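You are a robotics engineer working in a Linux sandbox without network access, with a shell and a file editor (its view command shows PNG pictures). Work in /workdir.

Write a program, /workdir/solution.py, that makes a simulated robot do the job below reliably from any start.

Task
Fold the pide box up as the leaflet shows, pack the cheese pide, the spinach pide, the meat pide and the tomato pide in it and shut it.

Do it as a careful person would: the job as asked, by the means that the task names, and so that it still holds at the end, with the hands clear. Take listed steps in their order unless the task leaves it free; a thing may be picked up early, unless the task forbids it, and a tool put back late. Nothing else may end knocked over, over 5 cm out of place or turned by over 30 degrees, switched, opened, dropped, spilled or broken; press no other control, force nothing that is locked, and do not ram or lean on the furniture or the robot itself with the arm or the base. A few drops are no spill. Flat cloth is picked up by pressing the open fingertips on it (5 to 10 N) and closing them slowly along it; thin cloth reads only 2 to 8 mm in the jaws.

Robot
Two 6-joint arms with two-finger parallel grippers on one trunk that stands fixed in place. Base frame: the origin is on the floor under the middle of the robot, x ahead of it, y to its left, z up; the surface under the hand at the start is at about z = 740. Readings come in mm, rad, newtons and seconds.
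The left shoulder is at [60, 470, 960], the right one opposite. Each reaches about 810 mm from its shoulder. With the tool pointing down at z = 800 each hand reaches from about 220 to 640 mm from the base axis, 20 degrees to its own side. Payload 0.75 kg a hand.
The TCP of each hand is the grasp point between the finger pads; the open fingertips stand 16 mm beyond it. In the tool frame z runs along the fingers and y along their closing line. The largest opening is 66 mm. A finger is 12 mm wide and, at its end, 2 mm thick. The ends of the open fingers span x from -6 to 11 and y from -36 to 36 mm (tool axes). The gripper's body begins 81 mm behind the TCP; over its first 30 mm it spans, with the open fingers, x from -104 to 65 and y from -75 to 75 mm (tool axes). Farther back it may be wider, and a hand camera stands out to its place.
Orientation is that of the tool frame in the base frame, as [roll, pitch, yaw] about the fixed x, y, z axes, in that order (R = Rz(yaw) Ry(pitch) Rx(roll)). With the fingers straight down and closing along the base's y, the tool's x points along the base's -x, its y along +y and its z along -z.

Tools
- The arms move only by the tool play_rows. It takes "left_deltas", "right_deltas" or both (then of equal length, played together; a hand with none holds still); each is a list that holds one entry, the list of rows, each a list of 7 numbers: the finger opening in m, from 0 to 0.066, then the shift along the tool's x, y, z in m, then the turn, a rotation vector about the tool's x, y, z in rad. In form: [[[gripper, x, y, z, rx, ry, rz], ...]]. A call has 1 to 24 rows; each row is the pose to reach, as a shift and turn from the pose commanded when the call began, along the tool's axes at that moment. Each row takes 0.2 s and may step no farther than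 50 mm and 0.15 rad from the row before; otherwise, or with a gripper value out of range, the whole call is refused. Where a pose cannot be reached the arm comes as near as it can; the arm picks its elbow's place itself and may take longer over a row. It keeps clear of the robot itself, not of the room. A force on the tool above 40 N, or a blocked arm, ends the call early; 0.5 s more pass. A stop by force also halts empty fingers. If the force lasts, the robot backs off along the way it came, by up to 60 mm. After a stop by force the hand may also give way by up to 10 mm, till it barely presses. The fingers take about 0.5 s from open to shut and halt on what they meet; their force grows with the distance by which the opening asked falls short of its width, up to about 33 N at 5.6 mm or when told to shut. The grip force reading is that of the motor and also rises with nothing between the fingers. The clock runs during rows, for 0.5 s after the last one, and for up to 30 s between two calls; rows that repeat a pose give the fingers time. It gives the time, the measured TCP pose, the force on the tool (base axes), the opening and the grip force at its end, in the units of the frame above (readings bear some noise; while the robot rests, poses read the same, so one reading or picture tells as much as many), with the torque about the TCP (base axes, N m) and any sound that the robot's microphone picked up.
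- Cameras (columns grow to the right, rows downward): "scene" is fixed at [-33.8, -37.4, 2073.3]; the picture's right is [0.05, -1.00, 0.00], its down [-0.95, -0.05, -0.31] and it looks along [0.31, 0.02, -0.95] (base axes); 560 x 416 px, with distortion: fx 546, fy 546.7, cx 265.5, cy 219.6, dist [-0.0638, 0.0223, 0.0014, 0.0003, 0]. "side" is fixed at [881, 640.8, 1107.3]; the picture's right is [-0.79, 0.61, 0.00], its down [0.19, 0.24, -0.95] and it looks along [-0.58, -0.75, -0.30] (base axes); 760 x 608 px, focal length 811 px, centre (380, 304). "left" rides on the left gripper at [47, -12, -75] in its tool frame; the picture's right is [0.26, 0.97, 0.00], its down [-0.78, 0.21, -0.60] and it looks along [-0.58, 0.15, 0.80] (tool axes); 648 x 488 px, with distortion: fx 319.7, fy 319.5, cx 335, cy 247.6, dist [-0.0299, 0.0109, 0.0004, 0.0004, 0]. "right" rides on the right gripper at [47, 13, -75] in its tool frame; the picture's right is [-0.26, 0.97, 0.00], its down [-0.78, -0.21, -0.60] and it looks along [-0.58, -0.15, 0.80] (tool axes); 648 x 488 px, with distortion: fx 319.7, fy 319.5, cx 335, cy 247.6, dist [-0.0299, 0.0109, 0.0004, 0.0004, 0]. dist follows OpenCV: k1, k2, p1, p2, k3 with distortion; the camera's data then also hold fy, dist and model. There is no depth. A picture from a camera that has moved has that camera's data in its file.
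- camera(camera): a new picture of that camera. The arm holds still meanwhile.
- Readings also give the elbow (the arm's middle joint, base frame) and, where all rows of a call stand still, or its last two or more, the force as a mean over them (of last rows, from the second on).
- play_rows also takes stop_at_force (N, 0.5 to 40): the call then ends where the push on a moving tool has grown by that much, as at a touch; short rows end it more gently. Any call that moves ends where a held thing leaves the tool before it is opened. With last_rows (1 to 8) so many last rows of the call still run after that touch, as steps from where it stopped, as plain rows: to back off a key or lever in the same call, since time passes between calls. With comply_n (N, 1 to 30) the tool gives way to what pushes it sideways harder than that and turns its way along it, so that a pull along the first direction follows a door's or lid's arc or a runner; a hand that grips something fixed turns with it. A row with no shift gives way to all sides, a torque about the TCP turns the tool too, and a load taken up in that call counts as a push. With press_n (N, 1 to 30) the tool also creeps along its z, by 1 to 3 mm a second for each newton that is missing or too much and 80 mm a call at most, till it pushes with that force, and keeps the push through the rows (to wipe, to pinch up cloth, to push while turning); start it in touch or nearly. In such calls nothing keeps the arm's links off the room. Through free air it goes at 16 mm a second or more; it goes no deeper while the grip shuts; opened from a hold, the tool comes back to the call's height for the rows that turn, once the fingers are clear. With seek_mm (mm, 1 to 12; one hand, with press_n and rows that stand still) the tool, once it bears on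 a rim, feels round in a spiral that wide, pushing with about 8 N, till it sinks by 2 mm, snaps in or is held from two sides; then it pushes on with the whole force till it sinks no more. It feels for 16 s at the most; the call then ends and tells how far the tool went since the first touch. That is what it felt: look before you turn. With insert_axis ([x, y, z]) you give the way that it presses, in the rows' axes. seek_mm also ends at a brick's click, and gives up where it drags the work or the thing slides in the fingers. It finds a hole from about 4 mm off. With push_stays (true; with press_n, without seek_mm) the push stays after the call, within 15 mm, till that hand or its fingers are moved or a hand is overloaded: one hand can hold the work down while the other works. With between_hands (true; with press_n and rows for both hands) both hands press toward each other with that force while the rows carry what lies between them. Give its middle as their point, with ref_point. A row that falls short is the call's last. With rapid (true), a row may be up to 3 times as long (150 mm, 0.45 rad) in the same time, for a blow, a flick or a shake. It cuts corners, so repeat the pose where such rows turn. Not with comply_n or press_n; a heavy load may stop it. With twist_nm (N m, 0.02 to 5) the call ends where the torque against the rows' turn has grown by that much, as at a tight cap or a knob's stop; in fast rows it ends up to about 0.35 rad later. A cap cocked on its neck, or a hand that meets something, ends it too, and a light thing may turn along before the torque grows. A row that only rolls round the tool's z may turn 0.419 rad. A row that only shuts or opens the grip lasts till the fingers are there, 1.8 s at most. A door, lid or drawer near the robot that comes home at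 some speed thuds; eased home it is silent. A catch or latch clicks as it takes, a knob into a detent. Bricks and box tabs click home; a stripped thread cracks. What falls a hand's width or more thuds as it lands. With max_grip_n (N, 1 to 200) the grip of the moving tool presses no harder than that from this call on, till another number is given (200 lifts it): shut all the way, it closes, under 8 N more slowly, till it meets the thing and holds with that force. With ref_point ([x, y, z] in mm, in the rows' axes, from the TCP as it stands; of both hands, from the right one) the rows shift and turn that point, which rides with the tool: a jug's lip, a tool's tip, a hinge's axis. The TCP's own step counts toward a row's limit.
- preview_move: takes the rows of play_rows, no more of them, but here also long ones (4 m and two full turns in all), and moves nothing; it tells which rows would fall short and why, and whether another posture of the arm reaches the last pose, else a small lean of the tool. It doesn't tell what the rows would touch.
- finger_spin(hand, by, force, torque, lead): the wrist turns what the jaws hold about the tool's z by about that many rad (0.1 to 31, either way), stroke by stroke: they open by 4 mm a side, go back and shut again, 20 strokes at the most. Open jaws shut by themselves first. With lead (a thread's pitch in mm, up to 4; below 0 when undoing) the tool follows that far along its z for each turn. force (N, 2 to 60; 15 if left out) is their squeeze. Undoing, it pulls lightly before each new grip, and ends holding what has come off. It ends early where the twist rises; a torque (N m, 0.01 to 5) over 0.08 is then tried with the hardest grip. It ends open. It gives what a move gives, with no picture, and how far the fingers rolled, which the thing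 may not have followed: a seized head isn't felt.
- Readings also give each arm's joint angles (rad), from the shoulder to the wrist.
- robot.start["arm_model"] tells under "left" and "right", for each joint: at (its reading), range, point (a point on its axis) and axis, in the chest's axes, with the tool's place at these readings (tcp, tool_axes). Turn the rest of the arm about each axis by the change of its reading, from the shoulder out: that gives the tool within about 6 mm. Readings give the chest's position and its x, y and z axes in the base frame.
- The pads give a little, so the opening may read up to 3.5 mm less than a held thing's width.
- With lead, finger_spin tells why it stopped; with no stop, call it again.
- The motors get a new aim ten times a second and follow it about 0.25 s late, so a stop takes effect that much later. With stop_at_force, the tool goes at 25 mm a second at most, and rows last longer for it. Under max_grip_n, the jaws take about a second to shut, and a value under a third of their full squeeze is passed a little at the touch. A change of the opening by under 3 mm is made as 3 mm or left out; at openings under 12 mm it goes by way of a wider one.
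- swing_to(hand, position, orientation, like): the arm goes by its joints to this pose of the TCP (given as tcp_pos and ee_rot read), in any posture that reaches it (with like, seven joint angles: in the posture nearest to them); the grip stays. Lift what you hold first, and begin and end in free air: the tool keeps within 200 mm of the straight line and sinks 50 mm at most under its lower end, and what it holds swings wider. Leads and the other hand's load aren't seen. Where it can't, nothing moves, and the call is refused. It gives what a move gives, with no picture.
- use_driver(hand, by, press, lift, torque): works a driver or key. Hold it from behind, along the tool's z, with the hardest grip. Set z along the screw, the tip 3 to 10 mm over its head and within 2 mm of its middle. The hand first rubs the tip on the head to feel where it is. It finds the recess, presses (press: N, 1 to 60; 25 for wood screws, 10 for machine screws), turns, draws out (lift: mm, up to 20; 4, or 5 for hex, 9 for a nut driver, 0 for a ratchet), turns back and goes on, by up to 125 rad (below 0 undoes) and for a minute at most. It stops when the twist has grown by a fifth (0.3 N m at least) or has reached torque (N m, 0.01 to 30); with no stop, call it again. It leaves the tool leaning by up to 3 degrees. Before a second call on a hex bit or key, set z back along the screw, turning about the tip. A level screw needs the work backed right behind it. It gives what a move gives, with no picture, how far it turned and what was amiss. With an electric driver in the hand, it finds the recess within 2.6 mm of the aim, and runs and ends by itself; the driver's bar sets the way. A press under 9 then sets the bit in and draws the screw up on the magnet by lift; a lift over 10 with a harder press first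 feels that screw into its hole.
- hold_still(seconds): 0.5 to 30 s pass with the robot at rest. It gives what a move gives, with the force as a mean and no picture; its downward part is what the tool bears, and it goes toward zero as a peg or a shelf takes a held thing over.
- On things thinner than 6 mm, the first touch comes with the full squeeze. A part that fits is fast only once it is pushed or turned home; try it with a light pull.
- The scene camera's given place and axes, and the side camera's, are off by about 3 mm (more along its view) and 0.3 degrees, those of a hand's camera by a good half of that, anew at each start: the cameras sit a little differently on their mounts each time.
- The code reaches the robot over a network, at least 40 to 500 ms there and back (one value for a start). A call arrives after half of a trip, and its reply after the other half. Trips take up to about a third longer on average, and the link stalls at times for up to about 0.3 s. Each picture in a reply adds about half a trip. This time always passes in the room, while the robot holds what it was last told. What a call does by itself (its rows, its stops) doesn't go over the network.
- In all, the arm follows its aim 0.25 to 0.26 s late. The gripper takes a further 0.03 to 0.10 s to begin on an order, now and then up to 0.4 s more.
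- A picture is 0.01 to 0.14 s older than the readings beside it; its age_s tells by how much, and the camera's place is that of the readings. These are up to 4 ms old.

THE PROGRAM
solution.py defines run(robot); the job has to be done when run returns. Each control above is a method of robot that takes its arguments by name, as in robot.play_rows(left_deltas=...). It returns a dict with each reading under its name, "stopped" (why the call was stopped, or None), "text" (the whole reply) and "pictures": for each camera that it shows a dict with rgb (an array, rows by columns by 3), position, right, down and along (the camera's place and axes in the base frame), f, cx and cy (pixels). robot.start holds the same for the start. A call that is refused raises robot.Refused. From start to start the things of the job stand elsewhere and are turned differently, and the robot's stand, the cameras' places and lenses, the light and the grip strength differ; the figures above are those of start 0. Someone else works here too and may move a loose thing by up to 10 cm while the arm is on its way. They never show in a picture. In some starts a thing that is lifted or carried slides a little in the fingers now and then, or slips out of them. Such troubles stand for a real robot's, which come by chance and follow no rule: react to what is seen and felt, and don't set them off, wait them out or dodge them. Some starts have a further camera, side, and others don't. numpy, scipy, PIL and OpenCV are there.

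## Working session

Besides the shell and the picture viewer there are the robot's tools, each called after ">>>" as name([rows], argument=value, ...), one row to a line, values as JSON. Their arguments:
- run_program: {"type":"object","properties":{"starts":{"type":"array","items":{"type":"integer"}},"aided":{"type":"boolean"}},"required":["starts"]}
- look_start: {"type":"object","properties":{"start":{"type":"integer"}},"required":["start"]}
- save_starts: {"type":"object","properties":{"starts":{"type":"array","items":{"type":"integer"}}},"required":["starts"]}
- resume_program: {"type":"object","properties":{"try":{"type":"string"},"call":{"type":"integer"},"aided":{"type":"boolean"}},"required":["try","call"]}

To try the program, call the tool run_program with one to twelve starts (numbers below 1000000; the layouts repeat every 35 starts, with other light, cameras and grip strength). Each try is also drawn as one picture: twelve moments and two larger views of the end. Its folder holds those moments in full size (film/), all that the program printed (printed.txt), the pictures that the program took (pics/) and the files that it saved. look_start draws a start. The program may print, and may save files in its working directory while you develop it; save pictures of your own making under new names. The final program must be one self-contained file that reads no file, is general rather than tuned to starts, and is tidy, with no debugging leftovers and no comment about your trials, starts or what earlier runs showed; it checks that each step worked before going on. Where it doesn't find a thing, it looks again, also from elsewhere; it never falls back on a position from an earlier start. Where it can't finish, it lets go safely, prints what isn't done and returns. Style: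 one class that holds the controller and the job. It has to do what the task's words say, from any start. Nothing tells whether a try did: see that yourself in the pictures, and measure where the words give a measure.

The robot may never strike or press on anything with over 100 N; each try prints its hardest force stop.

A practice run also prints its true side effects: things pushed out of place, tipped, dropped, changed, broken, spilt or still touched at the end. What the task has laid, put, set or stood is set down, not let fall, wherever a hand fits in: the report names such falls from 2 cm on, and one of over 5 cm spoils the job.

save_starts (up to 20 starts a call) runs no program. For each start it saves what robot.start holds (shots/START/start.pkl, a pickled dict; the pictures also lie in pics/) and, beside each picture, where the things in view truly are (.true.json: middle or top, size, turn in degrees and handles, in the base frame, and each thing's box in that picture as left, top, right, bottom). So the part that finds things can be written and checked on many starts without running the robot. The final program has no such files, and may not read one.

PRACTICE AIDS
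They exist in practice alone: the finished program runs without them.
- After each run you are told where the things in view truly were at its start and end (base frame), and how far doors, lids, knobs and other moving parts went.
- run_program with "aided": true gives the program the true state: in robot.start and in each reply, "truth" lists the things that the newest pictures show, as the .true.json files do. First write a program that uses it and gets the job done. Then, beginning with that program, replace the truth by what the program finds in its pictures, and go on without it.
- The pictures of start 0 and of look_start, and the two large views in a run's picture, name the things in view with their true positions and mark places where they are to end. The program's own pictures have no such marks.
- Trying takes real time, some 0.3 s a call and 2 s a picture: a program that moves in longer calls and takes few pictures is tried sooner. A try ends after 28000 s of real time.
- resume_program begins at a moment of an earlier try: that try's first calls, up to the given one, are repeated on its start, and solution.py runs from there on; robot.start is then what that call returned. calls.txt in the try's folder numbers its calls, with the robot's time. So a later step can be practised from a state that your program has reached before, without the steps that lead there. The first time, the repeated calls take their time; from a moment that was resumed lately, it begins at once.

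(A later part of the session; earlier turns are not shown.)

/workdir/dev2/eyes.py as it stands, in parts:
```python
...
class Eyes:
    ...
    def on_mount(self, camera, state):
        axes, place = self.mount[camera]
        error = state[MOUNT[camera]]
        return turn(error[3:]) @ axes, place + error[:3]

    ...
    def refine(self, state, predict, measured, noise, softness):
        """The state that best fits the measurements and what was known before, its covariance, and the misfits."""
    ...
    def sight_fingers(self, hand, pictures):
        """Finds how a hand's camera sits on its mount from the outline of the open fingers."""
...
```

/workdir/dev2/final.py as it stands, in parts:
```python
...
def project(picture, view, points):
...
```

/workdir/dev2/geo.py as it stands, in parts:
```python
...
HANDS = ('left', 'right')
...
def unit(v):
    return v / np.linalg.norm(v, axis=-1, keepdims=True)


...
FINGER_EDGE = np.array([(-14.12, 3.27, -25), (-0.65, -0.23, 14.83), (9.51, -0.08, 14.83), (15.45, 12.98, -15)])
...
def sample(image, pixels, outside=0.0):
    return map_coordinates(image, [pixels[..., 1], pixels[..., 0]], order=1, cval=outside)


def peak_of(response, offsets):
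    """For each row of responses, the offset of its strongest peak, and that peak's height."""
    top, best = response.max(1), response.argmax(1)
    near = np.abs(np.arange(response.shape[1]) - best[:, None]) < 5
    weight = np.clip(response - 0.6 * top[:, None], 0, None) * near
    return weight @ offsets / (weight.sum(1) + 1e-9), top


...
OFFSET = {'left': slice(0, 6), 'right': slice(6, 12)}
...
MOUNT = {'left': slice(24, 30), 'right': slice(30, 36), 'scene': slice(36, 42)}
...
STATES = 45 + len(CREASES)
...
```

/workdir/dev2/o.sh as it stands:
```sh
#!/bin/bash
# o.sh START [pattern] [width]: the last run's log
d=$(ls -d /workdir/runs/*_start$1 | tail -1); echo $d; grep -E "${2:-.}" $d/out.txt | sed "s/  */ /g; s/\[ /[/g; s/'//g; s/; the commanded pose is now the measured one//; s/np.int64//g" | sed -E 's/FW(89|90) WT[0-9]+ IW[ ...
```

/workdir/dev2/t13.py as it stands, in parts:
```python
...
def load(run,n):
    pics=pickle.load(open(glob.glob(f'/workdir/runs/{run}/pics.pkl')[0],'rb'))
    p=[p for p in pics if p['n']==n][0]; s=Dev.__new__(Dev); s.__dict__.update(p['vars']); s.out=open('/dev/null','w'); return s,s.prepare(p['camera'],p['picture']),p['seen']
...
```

```bash
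cd /workdir/runs; for d in 082_*; do echo "$d $(grep -E 'holds|pressing|pulling|on wall|pressed' $d/out.txt | sed -E 's/\[[0-9]+ [0-9]+s\]//; s/ +/ /g; s/\[ /[/g' | sed -E 's/ ?([a-z ]+) (left|right) tip \[[^ ]+ [^ ]+ ([^] ]+) ?\].*F \[[^ ]+ [^ ]+ ([^] ]+) ?\].*/\1-\2 z\3 F\4;/; s/left/L/; s/right/R/' | tr '\n' ' ')"; done; /workdir/dev2/o.sh 37 | sed -n 1,20p | cut -c1-170;  /workdir/dev2/o.sh 27 | sed -n '/creased front/,/MARK fold and lock/p' | cut -c1-170
```

```text
082_start23 holds-L z3.7 F14.; holds-L z3.3 F14.8; holds-L z4.1 F22.2; pulling-R z16.2 F10.5; pressing-L z54.1 F28.; holds-R z3.6 F25.5; holds-R z3.8 F22.8; holds-R z4.1 F26.3; holds-R z3.9 F21.4; 
082_start27 holds-L z2.1 F12.8; holds-L z4.2 F18.1; holds-L z4. F22.5; pulling-R z24.3 F0.1; pressing-L z39. F25.2; holds-L z5.5 F21.9; pulling-R z19.7 F-4.3; pressing-L z55.9 F28.3; holds-R z2. F28.5; on wall-R z51.6 F16.; pressed-R z43.5 F14.4; 
082_start28 holds-L z2.3 F13.9; holds-L z3.5 F17.2; holds-L z3.2 F21.8; pulling-R z22.5 F-1.2; pressing-L z54.1 F27.1; holds-R z2.1 F21.5; on wall-R z52.9 F17.4; pressed-R z50.1 F21.3; 
082_start31 holds-L z3.4 F14.7; holds-L z3.1 F13.5; holds-L z3.3 F21.8; pulling-R z19.9 F9.8; pressing-L z52.7 F27.1; holds-R z2. F19.7; on wall-R z52.1 F14.1; pressed-R z50.8 F22.9; 
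082_start33 holds-L z2. F12.7; holds-L z3.6 F12.7; holds-L z4.4 F20.4; pulling-R z23.4 F-3.1; pressing-L z54.6 F27.8; holds-R z2.8 F29.2; 
082_start37 holds-L z11.4 F20.2; holds-L z11.4 F18.1; holds-L z9.7 F25.1; holds-L z12.5 F21.3; pulling-R z27.2 F0.4; pressing-L z68.3 F-1.8; holds-L z12.6 F26.9; 
082_start39 holds-L z3.3 F14.4; holds-L z6.2 F15.2; holds-L z6.4 F21.6; pulling-R z19.4 F6.; pressing-L z56.2 F26.9; holds-R z4.5 F30.4; holds-R z5.1 F23.2; holds-R z5. F24.3; holds-R z5.1 F24.5; 
082_start45 holds-L z5. F14.6; holds-L z4.5 F15.8; holds-L z3.6 F22.1; pulling-R z22.4 F-3.3; pressing-L z52. F25.8; holds-R z3.4 F22.7; 
082_start51 holds-L z2.1 F12.6; holds-L z3.1 F12.; holds-L z3.1 F22.7; pulling-R z23. F-2.6; pressing-L z52.3 F27.3; holds-R z1.5 F27.5; holds-R z1.3 F19.9; holds-R z1.3 F24.6; holds-R z1.7 F27.9; 
082_start52 holds-L z4.5 F16.6; holds-L z3.8 F15.9; holds-L z2.6 F18.9; pulling-R z17.9 F10.9; pressing-L z50.9 F25.5; holds-R z5.9 F23.2; holds-R z5.8 F29.8; holds-R z5.9 F24.4; holds-R z5.4 F25.7; 
082_start61 holds-L z2.3 F16.2; holds-L z2.2 F14.3; holds-L z2.1 F20.7; pulling-R z18.2 F11.; pressing-L z52.2 F26.4; holds-R z2.8 F25.2; on wall-R z51.9 F14.5; pressed-R z51. F23.3; 
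082_start64 holds-L z0.8 F13.4; holds-L z0.9 F14.7; holds-L z2.4 F23.9; pulling-R z13.9 F12.1; pressing-L z52.1 F26.; holds-R z1.6 F21.8; on wall-R z52.8 F18.1; pressed-R z49.8 F21.8; 
/workdir/runs/082_start37
[1 0s] see scene ok 323/2 box [371.3 -125.5 6.7] err [4. -2.7 -0.3] | true 
[1 0s] MARK find the blank 1
[14 20s] swept [0. 0. 0.]
[14 20s] see left ok 227/0 tip [-58.6 196.2 184.7] moved [7.4 6.6 19.6] box [362.8 -128.2 6.7] err [-4.6 -5.3 -0.2] | true 
[14 20s] see right ok 188/0 tip [-92.4 -52.9 165.6] moved [-5.4 -7.4 -8.4] box [366.7 -127.3 6.8] err [-0.7 -4.3 -0.1] | true 
[14 20s] see left ok 160/2 tip [-8.4 215.3 129. ] moved [-0.5 3. -1.3] box [360.6 -121.5 7. ] err [-6.8 1.4 0.1] | true 
[14 20s] see right ok 164/0 tip [-55.2 -81.5 104.4] moved [0.8 -1.2 -0. ] box [368.4 -118.4 7.5] err [1. 4.5 0.6] | true 
[14 20s] see left ok 64/5 tip [-79. 191.6 122.9] moved [1.7 -1.7 2. ] box [369.7 -112. 7.2] err [2.3 11. 0.2] | true 
[14 20s] see right ok 64/4 tip [-113.2 -51.5 90.1] moved [2.1 -0.9 1.6] box [365.1 -115.2 6.8] err [-2.3 7.7 -0.2] | true 
[14 20s] see left ok 21/1 tip [13.1 167.7 98.8] moved [-0.8 -1.7 0.6] box [365.4 -117.5 7. ] err [-2. 5.5 0. ] | true 
[14 20s] see right ok 94/0 tip [-29. -40.5 78.8] moved [0.7 -1.4 0.2] box [364.4 -119. 7.3] err [-3. 3.9 0.4] | true 
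[14 20s] see left ok 219/0 tip [-57.5 195.9 185.6] moved [1.5 1. 0.3] box [363.8 -119.6 7.3] err [-3.6 3.3 0.4] | true 
[14 20s] see right ok 181/0 tip [-92.2 -53.3 165.8] moved [-2.2 1.8 -0.5] box [364.9 -119.9 7.3] err [-2.5 3. 0.4] | true 
[14 20s] see left ok 159/1 tip [-7.6 214.3 129.8] moved [-0.6 0.7 -0.5] box [361.3 -116.9 7.5] err [-6.1 6. 0.5] | true 
[14 20s] see right ok 164/0 tip [-54.9 -82. 104.3] moved [0.2 -1.2 -0.2] box [367.6 -114.8 7.9] err [0.2 8.2 0.9] | true 
[14 20s] see left ok 78/4 tip [-78. 190.6 124.5] moved [1.5 -1.7 2. ] box [368.7 -108. 7.6] err [1.3 14.9 0.6] | true 
[14 20s] see right ok 65/5 tip [-113.3 -51.9 89.6] moved [2. -0.8 1.6] box [363.9 -110.9 7.2] err [-3.5 12.1 0.2] | true 
[14 20s] see left ok 22/1 tip [13.9 167.1 99.5] moved [-0.8 -1.5 0.4] box [364.3 -113.3 7.3] err [-3.1 9.6 0.4] | true 
[14 20s] see right ok 90/0 tip [-28.8 -40.7 78.6] moved [0.6 -1.5 0.1] box [362.8 -115. 7.6] err [-4.6 7.9 0.7] | true 
[132 273s] MARK creased front 132
[136 287s] !! stopped in row 6 (right hand): the held thing left the tool []
[136 287s] RESET stopped in row 6 (right hand): the held thing left the tool
[141 296s] rolled right tip [39. -71. 25.9] err [2.8 3.2 11.5] rot [0.7 -0.9 0.4] F [-7.5 -5.9 8.6] gap 14.6
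[142 296s] peek right [351.6 -84. 5.8] nbe-10 fs87 fbe-10 
[143 298s] squeezed right tip [39.3 -77. 23.8] err [3.1 1.3 10.2] rot [0.5 -0.9 0.7] F [-6.7 -8.3 8.9] gap 9.0
[144 298s] peek right [351.8 -83.9 5.8] FW91 WT58 IW122 nbe-10 fs88 fbe-10 
[169 387s] pulling right tip [36.5 -85.9 24.3] err [-4.6 -5.9 -5.4] rot [-0.8 0.7 0.2] F [0.9 0.1 0.1] gap 10.0
[169 387s] pressing left tip [-81.5 -93.9 39. ] err [-1.5 2.9 -14.5] rot [2. -0.8 -0.1] F [-1.1 -1.3 25.2] gap 0.0
[170 387s] peek right [345.5 -95.8 8.8] ns88 nbe-9 fs88 fbe-10 
[174 402s] lost command left [-3.1 8.4 -20.9 2.1 -8.8 -0.2]
[174 402s] SETBACK fold and lock the front wall the tabs have not clicked
[174 402s] CHECK left hands 15 line [25, 40, 62]
[180 413s] swept [-6. -18. 4.5]
[180 413s] see scene ok 370/5 box [345.6 -102.6 8.8] err [-0.8 -1.3 -0.5] FW53 WT11 IW54 ns87 fs86 ffe82 | true FW52 WT34 IW72 ns86 nfe84 fs86 ffe84
[181 413s] judge [(402), (136), (375), (382), (-79)]
[181 413s] see scene ok 384/1 box [345.5 -103.1 8.8] err [-1. -1.8 -0.5] FW54 WT14 IW54 ns87 fs86 ffe82 | true FW52 WT34 IW72 ns86 nfe84 fs86 ffe84
[181 413s] judge [(405), (147), (359), (384), (380)]
[181 413s] see scene ok 387/1 box [345.5 -103.1 8.8] err [-0.9 -1.8 -0.5] FW53 WT16 IW56 ns87 fs86 ffe82 | true FW52 WT34 IW72 ns86 nfe84 fs86 ffe84
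[181 413s] MARK setback 181 181
[182 420s] lost command left [3.9 -10.1 20.9 5.6 -1.6 8.3]
[183 420s] swept [0. 0. 0.]
[184 420s] see left ok 41/2 tip [12. 188.2 81.9] moved [-1.7 -0.9 0. ] box [346. -102.5 8.9] err [-0.3 -1.2 -0.4] FW52 WT17 IW58 ns87 fs86 ffe82 | true FW52 WT34 IW72 fs8
[185 420s] see right ok 54/1 tip [24.6 5.4 88. ] moved [-0.3 -0.1 -0.3] box [346. -102.5 8.9] err [-0.4 -1.2 -0.4] FW52 WT17 IW58 ns87 fs86 ffe82 | true FW52 WT34 IW72 fs
[189 429s] see scene ok 223/1 box [349.7 -87.4 6.6] err [-0.7 -3.2 -0.5] FW52 WT18 IW57 ns87 fs86 ffe82 | true FW47 WT34 IW72 fs86 ffe83 fbe-10
[190 429s] see left ok 39/2 tip [22.1 189.6 15.7] moved [-1.2 -2.2 0.4] box [350.3 -86. 6.7] err [-0.2 -2. -0.4] FW51 WT18 IW58 ns87 fs86 ffe82 | true FW47 WT34 IW72 fs86
[191 429s] see right BAD 0/0 tip [23. 9.8 14.9] moved [0. 0. 0.] box [350.3 -86. 6.7] err [-0.2 -2.2 -0.4] FW51 WT18 IW58 ns87 fs86 ffe82 | true FW47 WT34 IW72 fs86 ffe83
[193 432s] see scene ok 236/1 box [348.1 -84.3 6.1] err [-0.9 -2.8 -0.6] FW51 WT19 IW57 ns87 fs86 ffe82 | true FW47 WT34 IW72 fs86 ffe83 fbe-10
[194 432s] see left ok 40/1 tip [23.9 192.4 15.5] moved [-0.5 -1.1 0.2] box [348.5 -83.5 6.1] err [0.1 -2.3 -0.4] FW51 WT18 IW57 ns87 fs86 ffe82 | true FW47 WT34 IW72 fs8
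[195 432s] see right BAD 0/0 tip [22.5 10.1 14.8] moved [0. 0. 0.] box [348.5 -83.5 6.1] err [0.1 -2.5 -0.4] FW51 WT18 IW57 ns87 fs86 ffe82 | true FW47 WT34 IW72 fs86 ffe
[197 436s] see scene ok 225/1 box [346.8 -83. 5.5] err [-1.1 -2.8 -0.8] FW50 WT19 IW56 ns88 fs86 ffe82 | true FW47 WT34 IW72 fs85 ffe83 fbe-10
[198 436s] see left ok 40/1 tip [25.6 194. 15.6] moved [-0.4 -0.9 0.1] box [347.2 -82.3 5.6] err [-0.7 -2.3 -0.7] FW50 WT19 IW57 ns88 fs86 ffe82 | true FW47 WT34 IW72 fs8
[199 436s] see right BAD 0/0 tip [23.2 9.6 14.8] moved [0. 0. 0.] box [347.2 -82.3 5.6] err [-0.7 -2.3 -0.7] FW50 WT19 IW57 ns88 fs86 ffe82 | true FW47 WT34 IW72 fs85 ffe
[200 440s] lost command right [0.3 9.1 -17.2 -13.1 7.5 12.9]
[202 443s] swept [0. 0. 0.]
[204 449s] holds left tip [-11.1 69.6 5.5] err [-1.1 -0.4 1.6] rot [0. -0.4 -0.5] F [-3.2 5. 21.9] gap 0.0
[204 449s] MARK holding for front 204
[211 468s] !! stopped in row 4 (right hand): the held thing left the tool []
[211 468s] RESET stopped in row 4 (right hand): the held thing left the tool
[213 470s] rolled right tip [36.8 -76.6 18.3] err [0.7 -0.3 3.9] rot [-0.1 -0.1 -0.1] F [-7.3 -7.7 3.7] gap 10.8
[214 470s] peek right [349.8 -80.7 6.6] nbe-9 fs88 fbe-9 
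[215 472s] squeezed right tip [37.8 -77.5 18.1] err [1.7 0.8 4.5] rot [0.3 -0.3 0.4] F [-7. -8.8 4.6] gap 9.0
[216 472s] peek right [350.2 -79.9 6.9] FW91 WT59 IW120 nbe-9 fs88 fbe-9 
[226 502s] !! None [heard: click, click]
[226 502s] pulling right tip [40.3 -79. 19.7] err [-1.3 -2.8 -4.6] rot [-0.2 0.2 -0.1] F [3. 1.2 -4.3] gap 9.6
[226 502s] pressing left tip [-78.5 -97.5 55.9] err [1.5 -0.5 2. ] rot [0.1 -1. -0.2] F [2.2 -6.6 28.3] gap 0.0
[227 502s] peek right [354.2 -80.4 5.8] nbe-9 fbe-9 1
[230 514s] CHECK left hands 15 line [25, 34, 381, 444]
[232 517s] see left ok 84/0 tip [-80.8 -94.2 124.9] moved [-5.2 2.9 -0.5] box [353.2 -85.1 5.2] err [-1.2 -4.1 -0.5] | true nbe-9 fbe-9
[233 517s] see right ok 74/0 tip [38.3 -82.2 98.4] moved [-1.1 -4.2 -0.6] box [352.9 -81.9 5.4] err [-1.5 -0.9 -0.3] FW88 WT88 IW90 | true nbe-9 fbe-9
[235 522s] MARK fold and lock the front wall 235
```

```bash
cd /workdir/dev2; sed -n 80,215p eyes.py; cat > t27.py <<'E'
from dev import *
for d in sorted(glob.glob('/workdir/runs/082*')):
    m=pickle.load(open(d+'/marks.pkl','rb'))
    for k in ('calibrate the hands','holding for front'):
        st=m[k]['state']; sd=np.sqrt(np.diag(m[k]['doubt']))
        print(d[-7:],k[:5],'L',st[MOUNT['left']]*(1,1,1,1e3,1e3,1e3),st[OFFSET['left']]*1e3,'scene',st[MOUNT['scene']]*(1,1,1,1e3,1e3,1e3))
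print(sd[MOUNT['left']]*(1,1,1,1e3,1e3,1e3),sd[OFFSET['left']]*1e3)
E
python t27.py | sed 's/  */ /g'
```

```text
        walls = (STAND[:, None] - view[1]) / way
        hidden = np.maximum(walls.min(0).max(1), 0) < walls.max(0).min(1)
        for hand in set(HANDS) - {camera}:
            position, tool, _, (shoulder, _, elbow, wrist, *_) = links(hand, self.joints(hand) + self.error(hand))
            balls = [(a + (b - a) * t, radius) for t in np.linspace(0, 1, 9)
                     for a, b, radius in ((shoulder, elbow, 45), (elbow, wrist, 42), (wrist, position - 70 * tool[:, 2], 42))]
            balls += [(position + tool @ point, radius) for point, radius in gripper_balls(self.opening(hand))]
            for centre, radius in balls:
                ahead = way @ (centre - view[1])
                hidden |= (ahead > 0) & (np.sum((centre - view[1]) ** 2) - ahead ** 2 < (radius + 4) ** 2)
        free = np.uint8(~hidden.reshape(pixels.shape[:2])).repeat(4, 0).repeat(4, 1)[:height, :width].copy()
        if camera in HANDS:
            finger = np.vstack([FINGER_EDGE, [(-27, 6, -55), (21, 26, -42), (16, 4, -45), (5, 40, -45)]])
            for k in (-1, 1):
                corners = project(picture, self.on_mount(camera, self.state), (finger + [0, self.opening(camera) / 2, 0]) * [1, k, 1])
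                hull = cv2.convexHull(np.int32(corners))
                cv2.polylines(cv2.fillConvexPoly(free, hull, 0), [hull], True, 0, 7)
        return free

    def refine(self, state, predict, measured, noise, softness):
        """The state that best fits the measurements and what was known before, its covariance, and the misfits."""
        size = np.sqrt(np.diag(self.doubt))
        misfit = measured - predict(state)
        slope = np.zeros((len(misfit), STATES))
        for i in predict.parts:
            nudge = np.eye(STATES)[i] * (1e-4 if size[i] < 0.1 else 1e-2)
            slope[:, i] = (predict(state + nudge) + misfit - measured) / nudge[i]
        best, left = state, misfit
        for _ in range(4):
            weight = min(1, 40 / max(len(misfit), 1)) / (noise ** 2 + (softness / 3) ** 2 + left ** 2 / 2)
            doubt = np.linalg.solve(np.eye(STATES) + self.doubt @ (slope.T * weight) @ slope, self.doubt)
            best = self.state + doubt @ (slope.T * weight) @ (misfit + slope @ (state - self.state))
            left = misfit - slope @ (best - state)
        return best, (doubt + doubt.T) / 2, left

    def sight_fingers(self, hand, pictures):
        """Finds how a hand's camera sits on its mount from the outline of the open fingers."""
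        lens = pictures[0]
        points, directions = along_outline(FINGER_EDGE, 2, 2)
        points = np.vstack([(points + [0, 33, 0]) * [1, k, 1] for k in (-1, 1)])
        directions = np.vstack([directions * [1, k, 1] for k in (-1, 1)])
        layers = [np.log(cv2.GaussianBlur(p['rgb'][..., i].astype(np.float32), (0, 0), 0.8) + 10)
                  for p in pictures for i in range(3)]
        state = self.state
        for span in (16, 10, 6, 3, 2):
            pixels = project(lens, self.on_mount(hand, state), points)
            normal = unit(project(lens, self.on_mount(hand, state), points + directions / 10) - pixels) @ [[0, -1], [1, 0]]
            offsets = np.arange(-span - 1, span + 1.1, 0.5)
            cuts = np.array([sample(layer, pixels[:, None] + offsets[:, None] * normal[:, None]) for layer in layers])
            shift, _ = peak_of(np.abs(cuts[..., 4:] - cuts[..., :-4]).mean(0), offsets[2:-2])

            def predict(trial):
                return (project(lens, self.on_mount(hand, trial), points) * normal).sum(1)
            predict.parts = range(STATES)[MOUNT[hand]]
            state, doubt, _ = self.refine(state, predict, (pixels * normal).sum(1) + shift, 0.3, span - 2)
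        self.state, self.doubt = state, doubt

    def panel_frames(self, state):
        origin, axes = self.box_frame(state)
        folds = self.folds(state)
        frames = [placed(name, folds) for name in PANELS]
        return np.array([origin + axes @ shift for shift, _ in frames]), np.array([axes @ fold for _, fold in frames])

    def skyline(self, picture, state):
        """The blank's edges that should show against the table: panel, point, pixel and outward direction."""
        view = self.view(picture, state)
        shifts, turns = self.panel_frames(state)
        axes = turns[RIM_PANEL]
        points = shifts[RIM_PANEL] + np.einsum('nij,nj->ni', axes, RIM_POINT)
        outward = np.einsum('nij,nj->ni', axes, RIM_OUTWARD)
        pixels = project(picture, view, points)
        normal = unit(project(picture, view, points + np.cross(axes[..., 2], outward)) - pixels + 1e-9) @ [[0, -1], [1, 0]]
        normal *= np.where(((project(picture, view, points + outward) - pixels) * normal).sum(1) < 0, -1, 1)[:, None]
        face = np.sign(((project(picture, view, points + axes[..., 2]) - pixels) * normal).sum(1)) * CARD / 2
        points = points + axes[..., 2] * face[:, None]
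        pixels = project(picture, view, points)
        depth = (points - view[1]) @ view[0][:, 2]
        clear = (depth > 40) & (np.abs(pixels - 300).max(1) < 600)
        for distance in (3, 7):
            direction = rays(picture, view, pixels + distance * normal)
            for shift, fold, (_, _, _, outline) in zip(shifts, turns, PANELS.values()):
                start, way = (view[1] - shift) @ fold, direction @ fold
                reach = (CARD / 2 - start[2]) / (way[:, 2] + 1e-9)
                hit = (start + way * reach[:, None])[:, None, :2] - outline
                sides = unit(np.roll(outline, -1, 0) - outline)
                clear &= (reach < 0) | ((hit[..., 1] * sides[:, 0] - hit[..., 0] * sides[:, 1]).min(1) < -0.8)
        return (RIM_PANEL[clear], (RIM_POINT + face[:, None] * UP)[clear], pixels[clear], normal[clear], depth[clear])

    def cardness(self, picture):
        """1 where a pixel has the colour of card, -1 where it has that of the table."""
        if 'cardness' not in picture:
            grid = np.stack(np.meshgrid(np.arange(190, 480, 6), np.arange(-400, 400, 6), TABLE), -1).reshape(-1, 3)
            pixels = project(picture, self.view(picture), grid)
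            warmth, light = sample(picture['warmth'], pixels), sample(picture['light'], pixels)
            shade = 0.25 * np.median(light[light > 0]) if light.any() else 0
            counts = self.tints[picture['camera']]
            counts += np.exp(-((warmth[light > shade, None] - TINTS) / 0.025) ** 2).sum(0)
            paired = np.sqrt(counts) + np.sqrt(np.interp(TINTS - CARD_OVER_TABLE, TINTS, counts))
            picture['tint'] = TINTS[np.argmax(paired * (TINTS > 0.04))]
            picture['cardness'] = np.clip((picture['warmth'] - picture['tint'] + 0.1) / 0.09, -1, 1) * (picture['light'] > shade)
            bare = sample(picture['cardness'], pixels) < -0.99
            if bare.sum() > 300:
                colour = vec(np.median(warmth[bare]), np.median(sample(picture['yellowness'], pixels)[bare]))
                self.cast[picture['camera']] = colour - TABLE_COLOUR
        return picture['cardness']

    def sweep(self, picture, reach, spin):
        """The state with the blank shifted and turned to where its outline fits a picture best."""
        view, cardness = self.view(picture), self.cardness(picture).astype(np.float32)
        _, _, pixels, normal, depth = self.skyline(picture, self.state)
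        if len(pixels) < 10:
            return self.state
        cell = 3 if reach > 40 else 2
        origin, half = self.box_frame()[0], int((420 + reach) / cell)
        rim = at_height(picture, view, pixels, TABLE + 1)
        outward = unit(at_height(picture, view, pixels + normal, TABLE + 1) - rim)
        span = np.arange(-half, half + 1) * cell
        ground = np.stack(np.meshgrid(span, span, 1), -1)[:, :, 0] + origin
        ground = sample(cardness, project(picture, view, ground))
        card, table = (cv2.GaussianBlur(np.clip(k * ground, 0, 1), (0, 0), 1) for k in (1, -1))
        shifts = np.stack(np.meshgrid(*[np.arange(-int(reach / cell), int(reach / cell) + 1)] * 2), -1).reshape(-1, 2)
        best = (-np.inf, None)
        for angle in np.r_[0, steps(0, spin, 1.5), steps(0, -spin, 1.5)]:
            cells = [np.clip(np.rint((rim - origin + k * outward) @ about('z', angle).T / cell)[::2, :2].astype(int)
                             + half + shifts[:, None], 0, 2 * half) @ [1, 2 * half + 1] for k in (-3 * cell, 3 * cell)]
            score = (card.take(cells[0]) * table.take(cells[1]) - 0.5 * table.take(cells[0])).sum(1)
            score -= 0.002 * (np.linalg.norm(shifts, axis=1) * cell + 3 * abs(angle))
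            best = max(best, (score.max(), (*shifts[score.argmax()] * cell, angle)), key=lambda found: found[0])
        state = self.state.copy()
        state[BOX] += best[1]
        return state

    def fit(self, picture, state, span):
        """Fits the blank's outline to a picture. Gives state, covariance, and how many edge points were found and missed."""
        camera, cardness = picture['camera'], self.cardness(picture)
        for span in [s for s in (32, 22, 15, 10, 7) if s <= span] + [5, 3]:
start23 calib L [-0.2 0.9 2.7 -2.5 -8.5 -8.6] [ 9.5 16. -18.1 -13.4 -1.4 -37. ] scene [ 6.7 -1.1 -3.2 -2.6 -9.6 6.2]
start23 holdi L [ -0. 0.9 2.8 -1.9 -10.6 -8.4] [ 9.6 11.4 -16.1 -11.9 0.5 -32.1] scene [10.1 1.2 0.6 -4.9 -5.2 -0. ]
start27 calib L [ 2. 1.8 -1. -0.5 -4.7 -3. ] [ 9.7 4.6 -8.6 -30.6 20.4 43.4] scene [-1.8 -2. -3. -3.9 3.8 -1.5]
start27 holdi L [ 2. 1.7 -0.9 -1.1 -6.2 -3.3] [ 8.7 1.3 -8.9 -27.2 20.9 47.2] scene [-0.5 -3.6 -2.1 -2.1 2.9 -0.7]
start28 calib L [ 3.2 0.1 -1.3 1.2 -7.2 -1.1] [18.6 9.9 -7.7 -9.5 31.6 1.6] scene [-1.5 -0.8 -2.6 0.3 1.9 9.3]
start28 holdi L [ 3.2 0. -1.2 0.5 -8.2 -1.6] [15.5 7. -7.4 -9.3 30.3 1.7] scene [-1.6 -0.6 -2.6 0.5 0.8 8.1]
start31 calib L [ 2.1 0.5 -1.5 5.4 -2.2 -0. ] [-15.2 14.8 -15.6 64.5 3.4 -14. ] scene [ 0.6 1.7 -1.9 2.7 1.1 5.9]
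start31 holdi L [ 2.2 0.5 -1.5 5.4 -4.1 -0.1] [-17.7 10.3 -13.3 66.4 4.7 -11.1] scene [ 0.7 1.9 -0.1 2.8 0.6 2.9]
start33 calib L [ 1.1 0.7 1.9 -0.6 -3. -1.3] [ -1.7 16.5 -26.1 14.3 30.4 59.9] scene [ 0.7 -0.7 -3.5 0.2 2.8 -7.3]
start33 holdi L [ 1.1 0.6 2. -1. -3.1 -1.6] [ -6.9 11.4 -23.7 14.4 29.4 57. ] scene [-1. -3. -3.8 2.6 0.6 -7.7]
start37 calib L [ -1.5 -0.9 3.9 -1.7 -1.5 -18.1] [ 56.5 -43.2 26.4 -95.2 71.4 42.6] scene [-3.6 2.9 6.4 3.8 7.2 14. ]
start37 holdi L [ -1.5 -0.8 3.8 -1. -1. -17.8] [ 43.4 -32.9 15.4 -95. 67.2 36.5] scene [-7. 0.1 5.1 2.9 2.3 7.1]
start39 calib L [-2.3 1.7 -2.1 0.2 -4.7 -1. ] [ 2.4 -2.2 5.4 -1.4 18.4 -9.7] scene [ 0.6 -1.2 0.6 -3. -0.5 -0. ]
start39 holdi L [-2.2 1.6 -2. -0.5 -5.6 -1.5] [ 0.7 -7.5 7.8 -0.3 19.7 -7.7] scene [-0.3 -0.9 -1.6 -4.1 -4.4 1.2]
start45 calib L [-0.4 1.4 -2.7 -1.5 2.2 -2.8] [ -24.2 2.1 12.2 93.4 49.9 -109.2] scene [-9.2 10.6 -2.7 5.1 -2. 7.7]
start45 holdi L [-0.3 1.3 -2.6 -1.7 0.8 -2.9] [ -25.4 0.7 12.9 96.7 49.5 -105.1] scene [-9.1 14. -3.8 2.9 -2.1 10.3]
start51 calib L [-0.9 -0.3 -1.2 0.4 -1.6 -5.9] [ -1.1 3.9 -7.6 -27.7 -32.6 66.3] scene [ 2. -0.5 -2.8 2.6 -3.8 -18. ]
start51 holdi L [-0.9 -0.3 -1.1 0.3 -2.5 -6. ] [ -2.9 3.1 -7.9 -25.8 -35.6 66.7] scene [ 1.7 1.7 -2.8 0.5 -5.3 -18.4]
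start52 calib L [ 2.4 -1.1 -1.9 -1.7 -4.6 -5.1] [-17. -6.5 19.4 67. 5.2 -32.3] scene [ 0.9 3.8 2. 8.8 -3. 22.2]
start52 holdi L [ 2.5 -1. -1.9 -1. -5.6 -4.8] [-12.9 -4.7 15.5 70.3 10.1 -26.4] scene [ 2.8 5.8 2.3 7.6 -3. 19.7]
start61 calib L [ 2.1 0.9 -2.2 -3.3 -2. -0.6] [ 1.8 14.3 -16.5 -9.4 5.1 -37.1] scene [ 2.6 1.9 -2. 1.3 -6.8 -0.6]
start61 holdi L [ 2.1 0.9 -2.1 -3.3 -2.9 -0.7] [ 1.9 14.6 -19. -8.1 4.3 -34.8] scene [ 2.4 3.9 -1.7 -0.5 -8. -0.7]
start64 calib L [ 2.8 -1.9 -1.3 0.7 -7.3 -0.1] [14.3 9.7 -8. 5.6 0.3 31.4] scene [ 4.4 2.7 -3.8 4. -7.7 12.5]
start64 holdi L [ 2.8 -1.9 -1.3 0.9 -8.1 -0. ] [ 7.7 9.9 -9.3 4.4 -0.5 33.5] scene [ 0.8 4.5 -4.2 3. -9.1 2.3]
[0.1 0.1 0.1 0.7 0.7 0.8] [1.4 2. 2.6 1.7 2.5 2.3]
```

```bash
cd /workdir/dev2; cat > t28.py <<'E'
from dev import *
import json
ims=[]
for st in (37,27):
    d=glob.glob(f'/workdir/runs/082*start{st}')[0]
    m=pickle.load(open(d+'/marks.pkl','rb'))['calibrate the hands']
    e=Eyes(); e.__dict__.update(m)
    f=sorted(glob.glob(d+'/pics/0[01]*_left.json'))[3]; p=json.load(open(f)); im=cv2.imread(f[:-4]+'png'); print(f,{k:p[k] for k in ('f','cx','cy','dist')})
    im=cv2.resize(im,None,fx=3,fy=3,interpolation=cv2.INTER_CUBIC)
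    for k in (-1,1):
        for state,c in ((e.state,(0,0,255)),(e.state*0,(0,255,0))):
            px=project(p,e.on_mount('left',state),(FINGER_EDGE+[0,33,0])*[1,k,1])
            cv2.polylines(im,[np.int32(px*3+1)],False,c,1)
    ims.append(im[500:1200,200:1900])
cv2.imwrite('/tmp/f.png',np.vstack(ims))
E
python t28.py
```

```text
/workdir/runs/082_start37/pics/011_left.json {'f': 319.7, 'cx': 335.0, 'cy': 247.6, 'dist': [-0.0299, 0.0109, 0.0004, 0.0004, 0]}
/workdir/runs/082_start27/pics/011_left.json {'f': 319.7, 'cx': 335.0, 'cy': 247.6, 'dist': [-0.0299, 0.0109, 0.0004, 0.0004, 0]}
```

View /tmp/f.png

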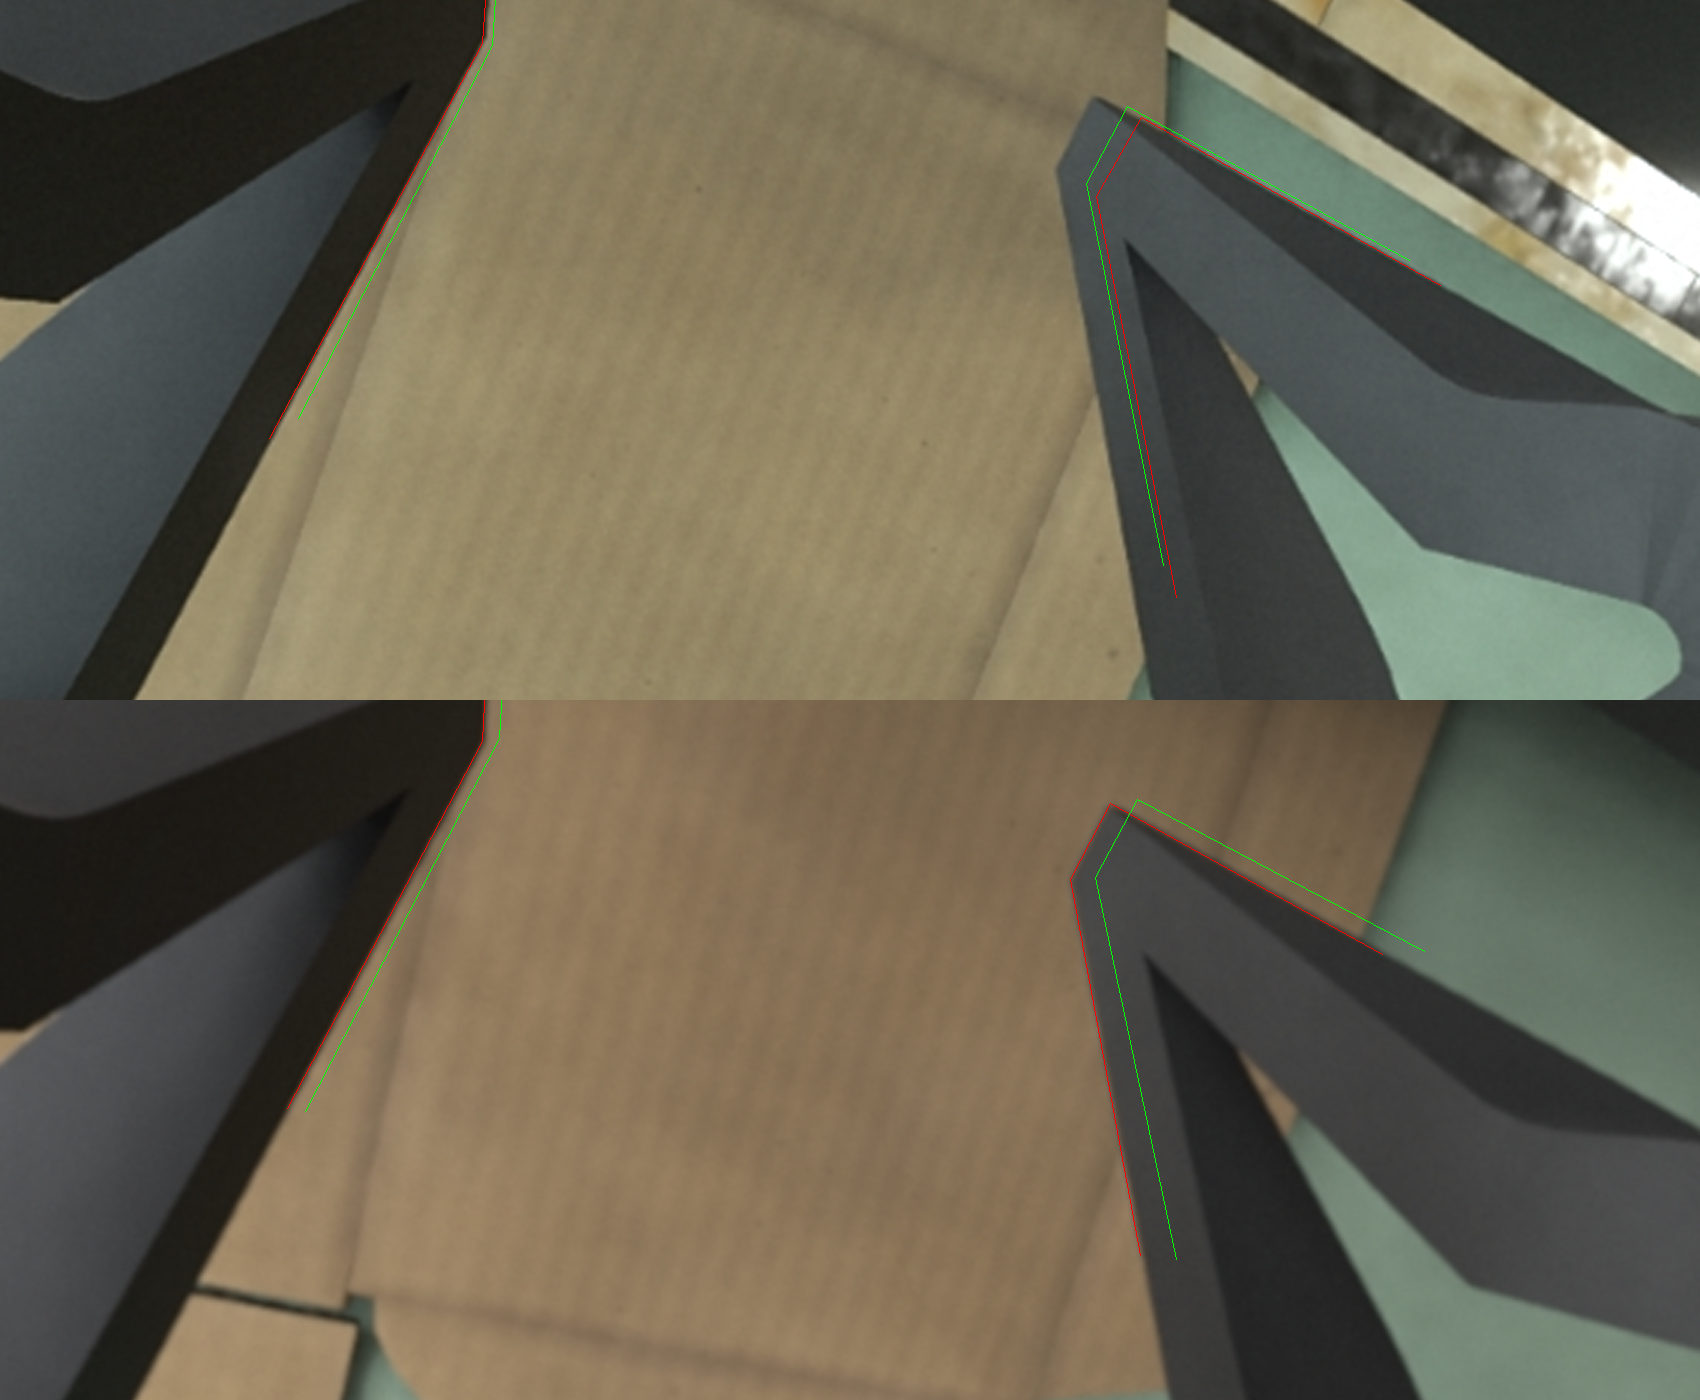

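```bash
cd /workdir/dev2; cp eyes.py eyes_v6.py; cp job.py job_v6.py; cp arms.py arms_v6.py; cp geo.py geo_v6.py; python - <<'E'
s=open('eyes.py').read()
a=s.index("        layers = [np.log(cv2.GaussianBlur(p['rgb'][..., i]"); b=s.index("    def panel_frames")
s=s[:a]+'''        layers = [np.log(cv2.GaussianBlur(p['rgb'][..., i].astype(np.float32), (0, 0), 0.8) + 10)
                  for p in pictures for i in range(3)]

        def outline(state):
            return project(lens, self.on_mount(hand, state), points)

        def contrasts(state, span):
            """Across the outline, the contrast that most pictures share: the fingers stay put while the background changes."""
            normal = unit(project(lens, self.on_mount(hand, state), points + directions / 10) - outline(state)) @ [[0, -1], [1, 0]]
            offsets = np.arange(-span - 1, span + 1.1, 0.5)
            cuts = np.array([sample(layer, outline(state)[:, None] + offsets[:, None] * normal[:, None]) for layer in layers])
            contrast = np.abs(cuts[..., 4:] - cuts[..., :-4]).reshape(len(pictures), 3, len(points), -1).mean(1)
            return normal, offsets[2:-2], np.median(contrast, 0)
        parts = range(STATES)[MOUNT[hand]]
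        spreads = (np.eye(STATES) * np.sqrt(np.diag(self.doubt)))[parts]
        normal, offsets, contrast = contrasts(self.state, 36)
        slope = np.array([((outline(self.state + spread) - outline(self.state)) * normal).sum(1) for spread in spreads])
        guesses = 1.3 * np.random.default_rng(0).normal(size=(40000, 6))
        cells = np.clip(np.rint(2 * (guesses @ slope - offsets[0])).astype(int), 0, len(offsets) - 1)
        support = np.sqrt(cv2.GaussianBlur(contrast, (9, 1), 2))[np.arange(len(points)), cells].sum(1)
        state = self.state + guesses[support.argmax()] @ spreads
        for span in (4, 3, 2):
            normal, offsets, contrast = contrasts(state, span)

            def predict(trial):
                return (outline(trial) * normal).sum(1)
            predict.parts = parts
            state, doubt, _ = self.refine(state, predict, predict(state) + peak_of(contrast, offsets)[0], 0.3, span - 2)
        self.state, self.doubt = state, doubt
        self.fingers = state[MOUNT[hand]], support.max(), np.median(support), _  #dev

'''+s[b:]
open('eyes.py','w').write(s)
E
cat > t29.py <<'E'
from dev import *
import json, eyes_v6
done=set()
for d in sorted(glob.glob('/workdir/runs/0[678]*'))[::-1]:
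    st=int(d.split('start')[1]) if 'start' in d else None
    if st in done or not os.path.exists(d+'/marks.pkl'): continue
    M=pickle.load(open(d+'/marks.pkl','rb'))
    if 'find the blank' not in M: continue
    done.add(st)
    for h in HANDS:
        fs=sorted(glob.glob(d+f'/pics/*_{h}.json'))[:5]; P=[]
        for f in fs: p=json.load(open(f)); p['rgb']=cv2.imread(f[:-4]+'png')[...,::-1]; P.append(p)
        out=[]
        for C in (eyes_v6.Eyes,Eyes):
            e=C(); e.__dict__.update(copy.deepcopy(M['find the blank'])); t=time.time(); e.sight_fingers(h,P); out.append(e.state[MOUNT[h]]*(1,1,1,1e3,1e3,1e3))
        print(st,h[0],len(P),out[1],'diff',out[1]-out[0],'sup %.0f/%.0f'%e.fingers[1:3],'res %.2f'%np.median(np.abs(e.fingers[3])),'out',(np.abs(e.fingers[3])>1).sum(),'t %.1f'%(time.time()-t))
E
python t29.py | sed 's/  */ /g; s/\[ /[/g'
```

```text
64 l 5 [2.4 -1.9 -1.6 1.3 -1.6 -0.2] diff [-0. -0. 0.1 -0.1 -0. -0.2] sup 48/14 res 0.08 out 1 t 0.1
64 r 5 [-1.2 0.6 0.8 -0.1 -1.7 4.6] diff [0. 0. -0. 0.4 -0.3 -0. ] sup 51/16 res 0.10 out 0 t 0.1
61 l 5 [1.8 1.1 -2.5 -1.8 2.5 0.4] diff [-0. -0.1 -0. -0.5 0.2 -0.3] sup 48/16 res 0.06 out 1 t 0.1
61 r 5 [-0.4 -0.4 3. -0.4 0.3 3. ] diff [-0. -0. -0.1 -0.2 0.2 -0.3] sup 49/15 res 0.10 out 0 t 0.1
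52 l 5 [2.2 -0.5 -2.3 2.5 -0. -2.5] diff [0. 0. -0. 0.1 0.1 0.1] sup 48/14 res 0.07 out 0 t 0.1
52 r 5 [1.7 0.7 0.9 -2. 3.8 1.5] diff [-0. 0. -0. 0.3 0.3 0.1] sup 48/16 res 0.07 out 0 t 0.1
51 l 5 [-1. -0.1 -1.2 2. -0.9 -5. ] diff [0. -0. -0. -0.1 -0.1 0.1] sup 52/15 res 0.09 out 0 t 0.1
51 r 5 [-0.1 2.1 -1.1 0.3 -1.1 -0.9] diff [0. -0. -0. 0. -0.1 -0.1] sup 53/17 res 0.08 out 0 t 0.1
45 l 5 [-0.1 1.6 -2.7 0.5 -0.2 -1.3] diff [0. 0. -0. 0.1 0. 0.1] sup 49/16 res 0.09 out 0 t 0.1
45 r 5 [2.5 0. -0.1 -4.6 -0.1 6.7] diff [0. -0. -0. -0.3 -0.2 -0. ] sup 50/14 res 0.07 out 0 t 0.1
39 l 5 [-2.4 1.8 -2.3 1.2 -2. -0.4] diff [0. 0. -0.1 0.1 -0. 0. ] sup 51/14 res 0.09 out 0 t 0.1
39 r 5 [0.1 -0. 0.8 -2.3 -0.8 5. ] diff [-0. -0. -0. -0.4 0.6 -0.3] sup 55/19 res 0.08 out 0 t 0.1
37 l 5 [1.6 1.8 -5. -0.7 0.6 -0.9] diff [2.9 2.2 -9.2 -4.2 5.5 14.7] sup 49/16 res 0.07 out 1 t 0.1
37 r 5 [0.6 1. -1.8 -0.2 1. 4.7] diff [-0. 0. -0.1 0.1 0.1 -0.2] sup 48/17 res 0.07 out 0 t 0.1
33 l 5 [0.8 0.7 1.6 -0.8 0.9 -1.2] diff [0.1 0.1 -0. 0.5 -0.5 0.2] sup 50/16 res 0.09 out 0 t 0.1
33 r 5 [0.9 2. 1.5 0.1 0.4 2.4] diff [0. -0.1 -0. -0.5 0. -0.3] sup 50/16 res 0.08 out 0 t 0.1
31 l 5 [1.9 0.2 -1.6 2.4 -0.4 -1.6] diff [-0. -0. -0.1 -0.3 0.7 -0.2] sup 47/15 res 0.08 out 0 t 0.1
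31 r 5 [-1.8 -0.9 1.1 -2.2 -2.2 5.4] diff [-0. -0. -0. -0.2 0.2 -0.2] sup 50/17 res 0.10 out 0 t 0.1
28 l 5 [2.8 0.2 -1.7 1.7 -1.1 -0.4] diff [0.1 0.1 -0.1 0.5 -0.3 0.4] sup 49/15 res 0.06 out 0 t 0.1
28 r 5 [-1.9 3. 4.1 -2.5 1.6 5.6] diff [-0. -0. -0. -0.3 0.3 -0.3] sup 52/14 res 0.09 out 0 t 0.1
27 l 5 [1.7 1.9 -1.3 0.2 -0.9 -2.2] diff [-0. 0. -0.1 0.2 0.5 0.3] sup 46/15 res 0.08 out 0 t 0.1
27 r 5 [-0.4 0.5 1.5 -3.1 -0.5 2.7] diff [-0. -0. -0. -0.2 0.3 -0.1] sup 52/16 res 0.09 out 0 t 0.1
23 l 5 [-0.5 1.2 2.2 0.6 -2.2 -7. ] diff [-0. -0. -0.1 -0.6 0.8 -0.2] sup 47/15 res 0.11 out 1 t 0.1
23 r 5 [-0.3 -0.8 1.8 -1.8 -1.7 4.1] diff [0. 0. 0. 0.4 -0.1 0.2] sup 49/16 res 0.09 out 0 t 0.1
9 l 5 [-0.7 -0.3 -3. -0.9 0.9 -3.9] diff [0. -0.1 -0. -0.5 -0.2 -0.1] sup 47/15 res 0.09 out 0 t 0.1
9 r 5 [-0.7 1.4 2.9 -0.7 3.1 2.5] diff [-0. 0. -0. 0. 0. 0.1] sup 49/17 res 0.09 out 0 t 0.1
15 l 5 [-1.4 0.6 1.5 -1.6 -0.7 -1.4] diff [-0. 0. -0.1 0.1 0.3 0.1] sup 49/15 res 0.08 out 0 t 0.1
15 r 5 [-1.7 1. 1.5 -3.4 2.1 4.4] diff [-0. -0. -0. -0. 0.3 0. ] sup 53/16 res 0.10 out 1 t 0.1
14 l 5 [-0.2 -2.8 -1.4 2.2 1.4 -1. ] diff [0. -0.1 -0. -0.8 0. -0.4] sup 47/15 res 0.10 out 1 t 0.1
14 r 5 [-0.7 -0.5 -0.4 0.8 0.1 -0.1] diff [-0. -0.1 -0. -0.4 0.1 -0.6] sup 52/18 res 0.06 out 0 t 0.1
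13 l 5 [1.3 1.6 0. 1.2 1.2 0.6] diff [0. -0. -0. -0.1 -0.3 -0.1] sup 47/16 res 0.07 out 0 t 0.1
13 r 5 [-1.8 -2.3 2.9 2.2 -0.4 0.3] diff [-0. -0.1 -0. -0.6 0.1 -0.6] sup 47/17 res 0.08 out 0 t 0.1
12 l 5 [0.6 -0.6 -2. 1.3 1.4 -1.1] diff [-0. -0. -0. -0.2 0.3 -0.3] sup 49/17 res 0.09 out 0 t 0.1
12 r 5 [1.1 -0.6 0.8 -2.8 0. 4.9] diff [-0. -0.1 -0. -0.6 0.3 -0.4] sup 47/16 res 0.12 out 1 t 0.1
11 l 5 [0.8 -0.9 -1.5 -1.7 -2. -5.4] diff [0. 0. -0. 0.3 -0.2 0.2] sup 50/16 res 0.09 out 0 t 0.1
11 r 5 [0.1 1.9 -0.4 -2.2 0.5 2. ] diff [-0. 0. -0. 0.3 0.6 0.2] sup 50/17 res 0.08 out 0 t 0.1
8 l 5 [-0. 1.6 -0.6 -0.9 -2.2 2.3] diff [0. -0. -0. -0.1 -0. 0. ] sup 51/17 res 0.07 out 0 t 0.1
8 r 5 [-0.9 -0.4 1.6 -2.8 1.2 3.4] diff [-0. 0. -0. 0.4 0.4 -0. ] sup 52/17 res 0.10 out 0 t 0.1
7 l 5 [0.9 1.4 -1.5 -0.5 -2.3 -1.1] diff [-0. -0. 0. -0.1 0.1 0. ] sup 52/17 res 0.08 out 0 t 0.1
7 r 5 [-1.7 -0.1 0.7 -0.4 -1.8 2.9] diff [-0. -0. -0. -0.2 0.3 -0.3] sup 54/17 res 0.07 out 0 t 0.1
6 l 5 [-0.1 3. -0.5 -0.1 1. -2.1] diff [0. 0. -0. 0.2 -0.4 -0. ] sup 48/14 res 0.08 out 0 t 0.1
6 r 5 [-0.6 -0.1 1.8 -2. 2.4 2. ] diff [-0. 0. -0. 0.1 0.2 0.1] sup 51/16 res 0.07 out 1 t 0.1
5 l 5 [2.8 -0.8 -2. 1.1 1.4 -0.2] diff [-0. -0. -0.1 0.1 0.3 -0.1] sup 47/13 res 0.09 out 0 t 0.1
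5 r 5 [-0.8 0.1 -1.6 0. -0.9 3.2] diff [-0. -0. -0. 0. 0.1 -0.1] sup 52/16 res 0.08 out 0 t 0.1
3 l 5 [0.3 1.7 -1.6 -1.5 0.5 -1. ] diff [0.1 0.1 0. 0.5 -0.9 0.3] sup 48/15 res 0.09 out 0 t 0.1
3 r 5 [-2.5 1. 2.3 -1.8 -0. 4. ] diff [-0. -0. 0. 0. 0.2 -0.1] sup 48/17 res 0.09 out 0 t 0.1
1 l 5 [-0.4 2.3 -0.9 1.3 -2.2 -3. ] diff [0. -0. -0. -0.2 0.1 -0.1] sup 48/14 res 0.08 out 0 t 0.1
1 r 5 [0.5 -0.1 -1. -0.8 1. 4. ] diff [-0. -0. 0. -0.2 0.1 0. ] sup 53/17 res 0.06 out 0 t 0.1
29 l 5 [0.2 1.7 -1.4 3.5 0.8 0.6] diff [0. 0. 0.1 0.4 -0.5 -0.1] sup 49/16 res 0.09 out 0 t 0.1
29 r 5 [-0.5 -0.2 -1.8 -1.8 0.3 2.5] diff [-0. -0. -0.1 -0.1 0.2 -0.4] sup 48/16 res 0.07 out 0 t 0.1
```

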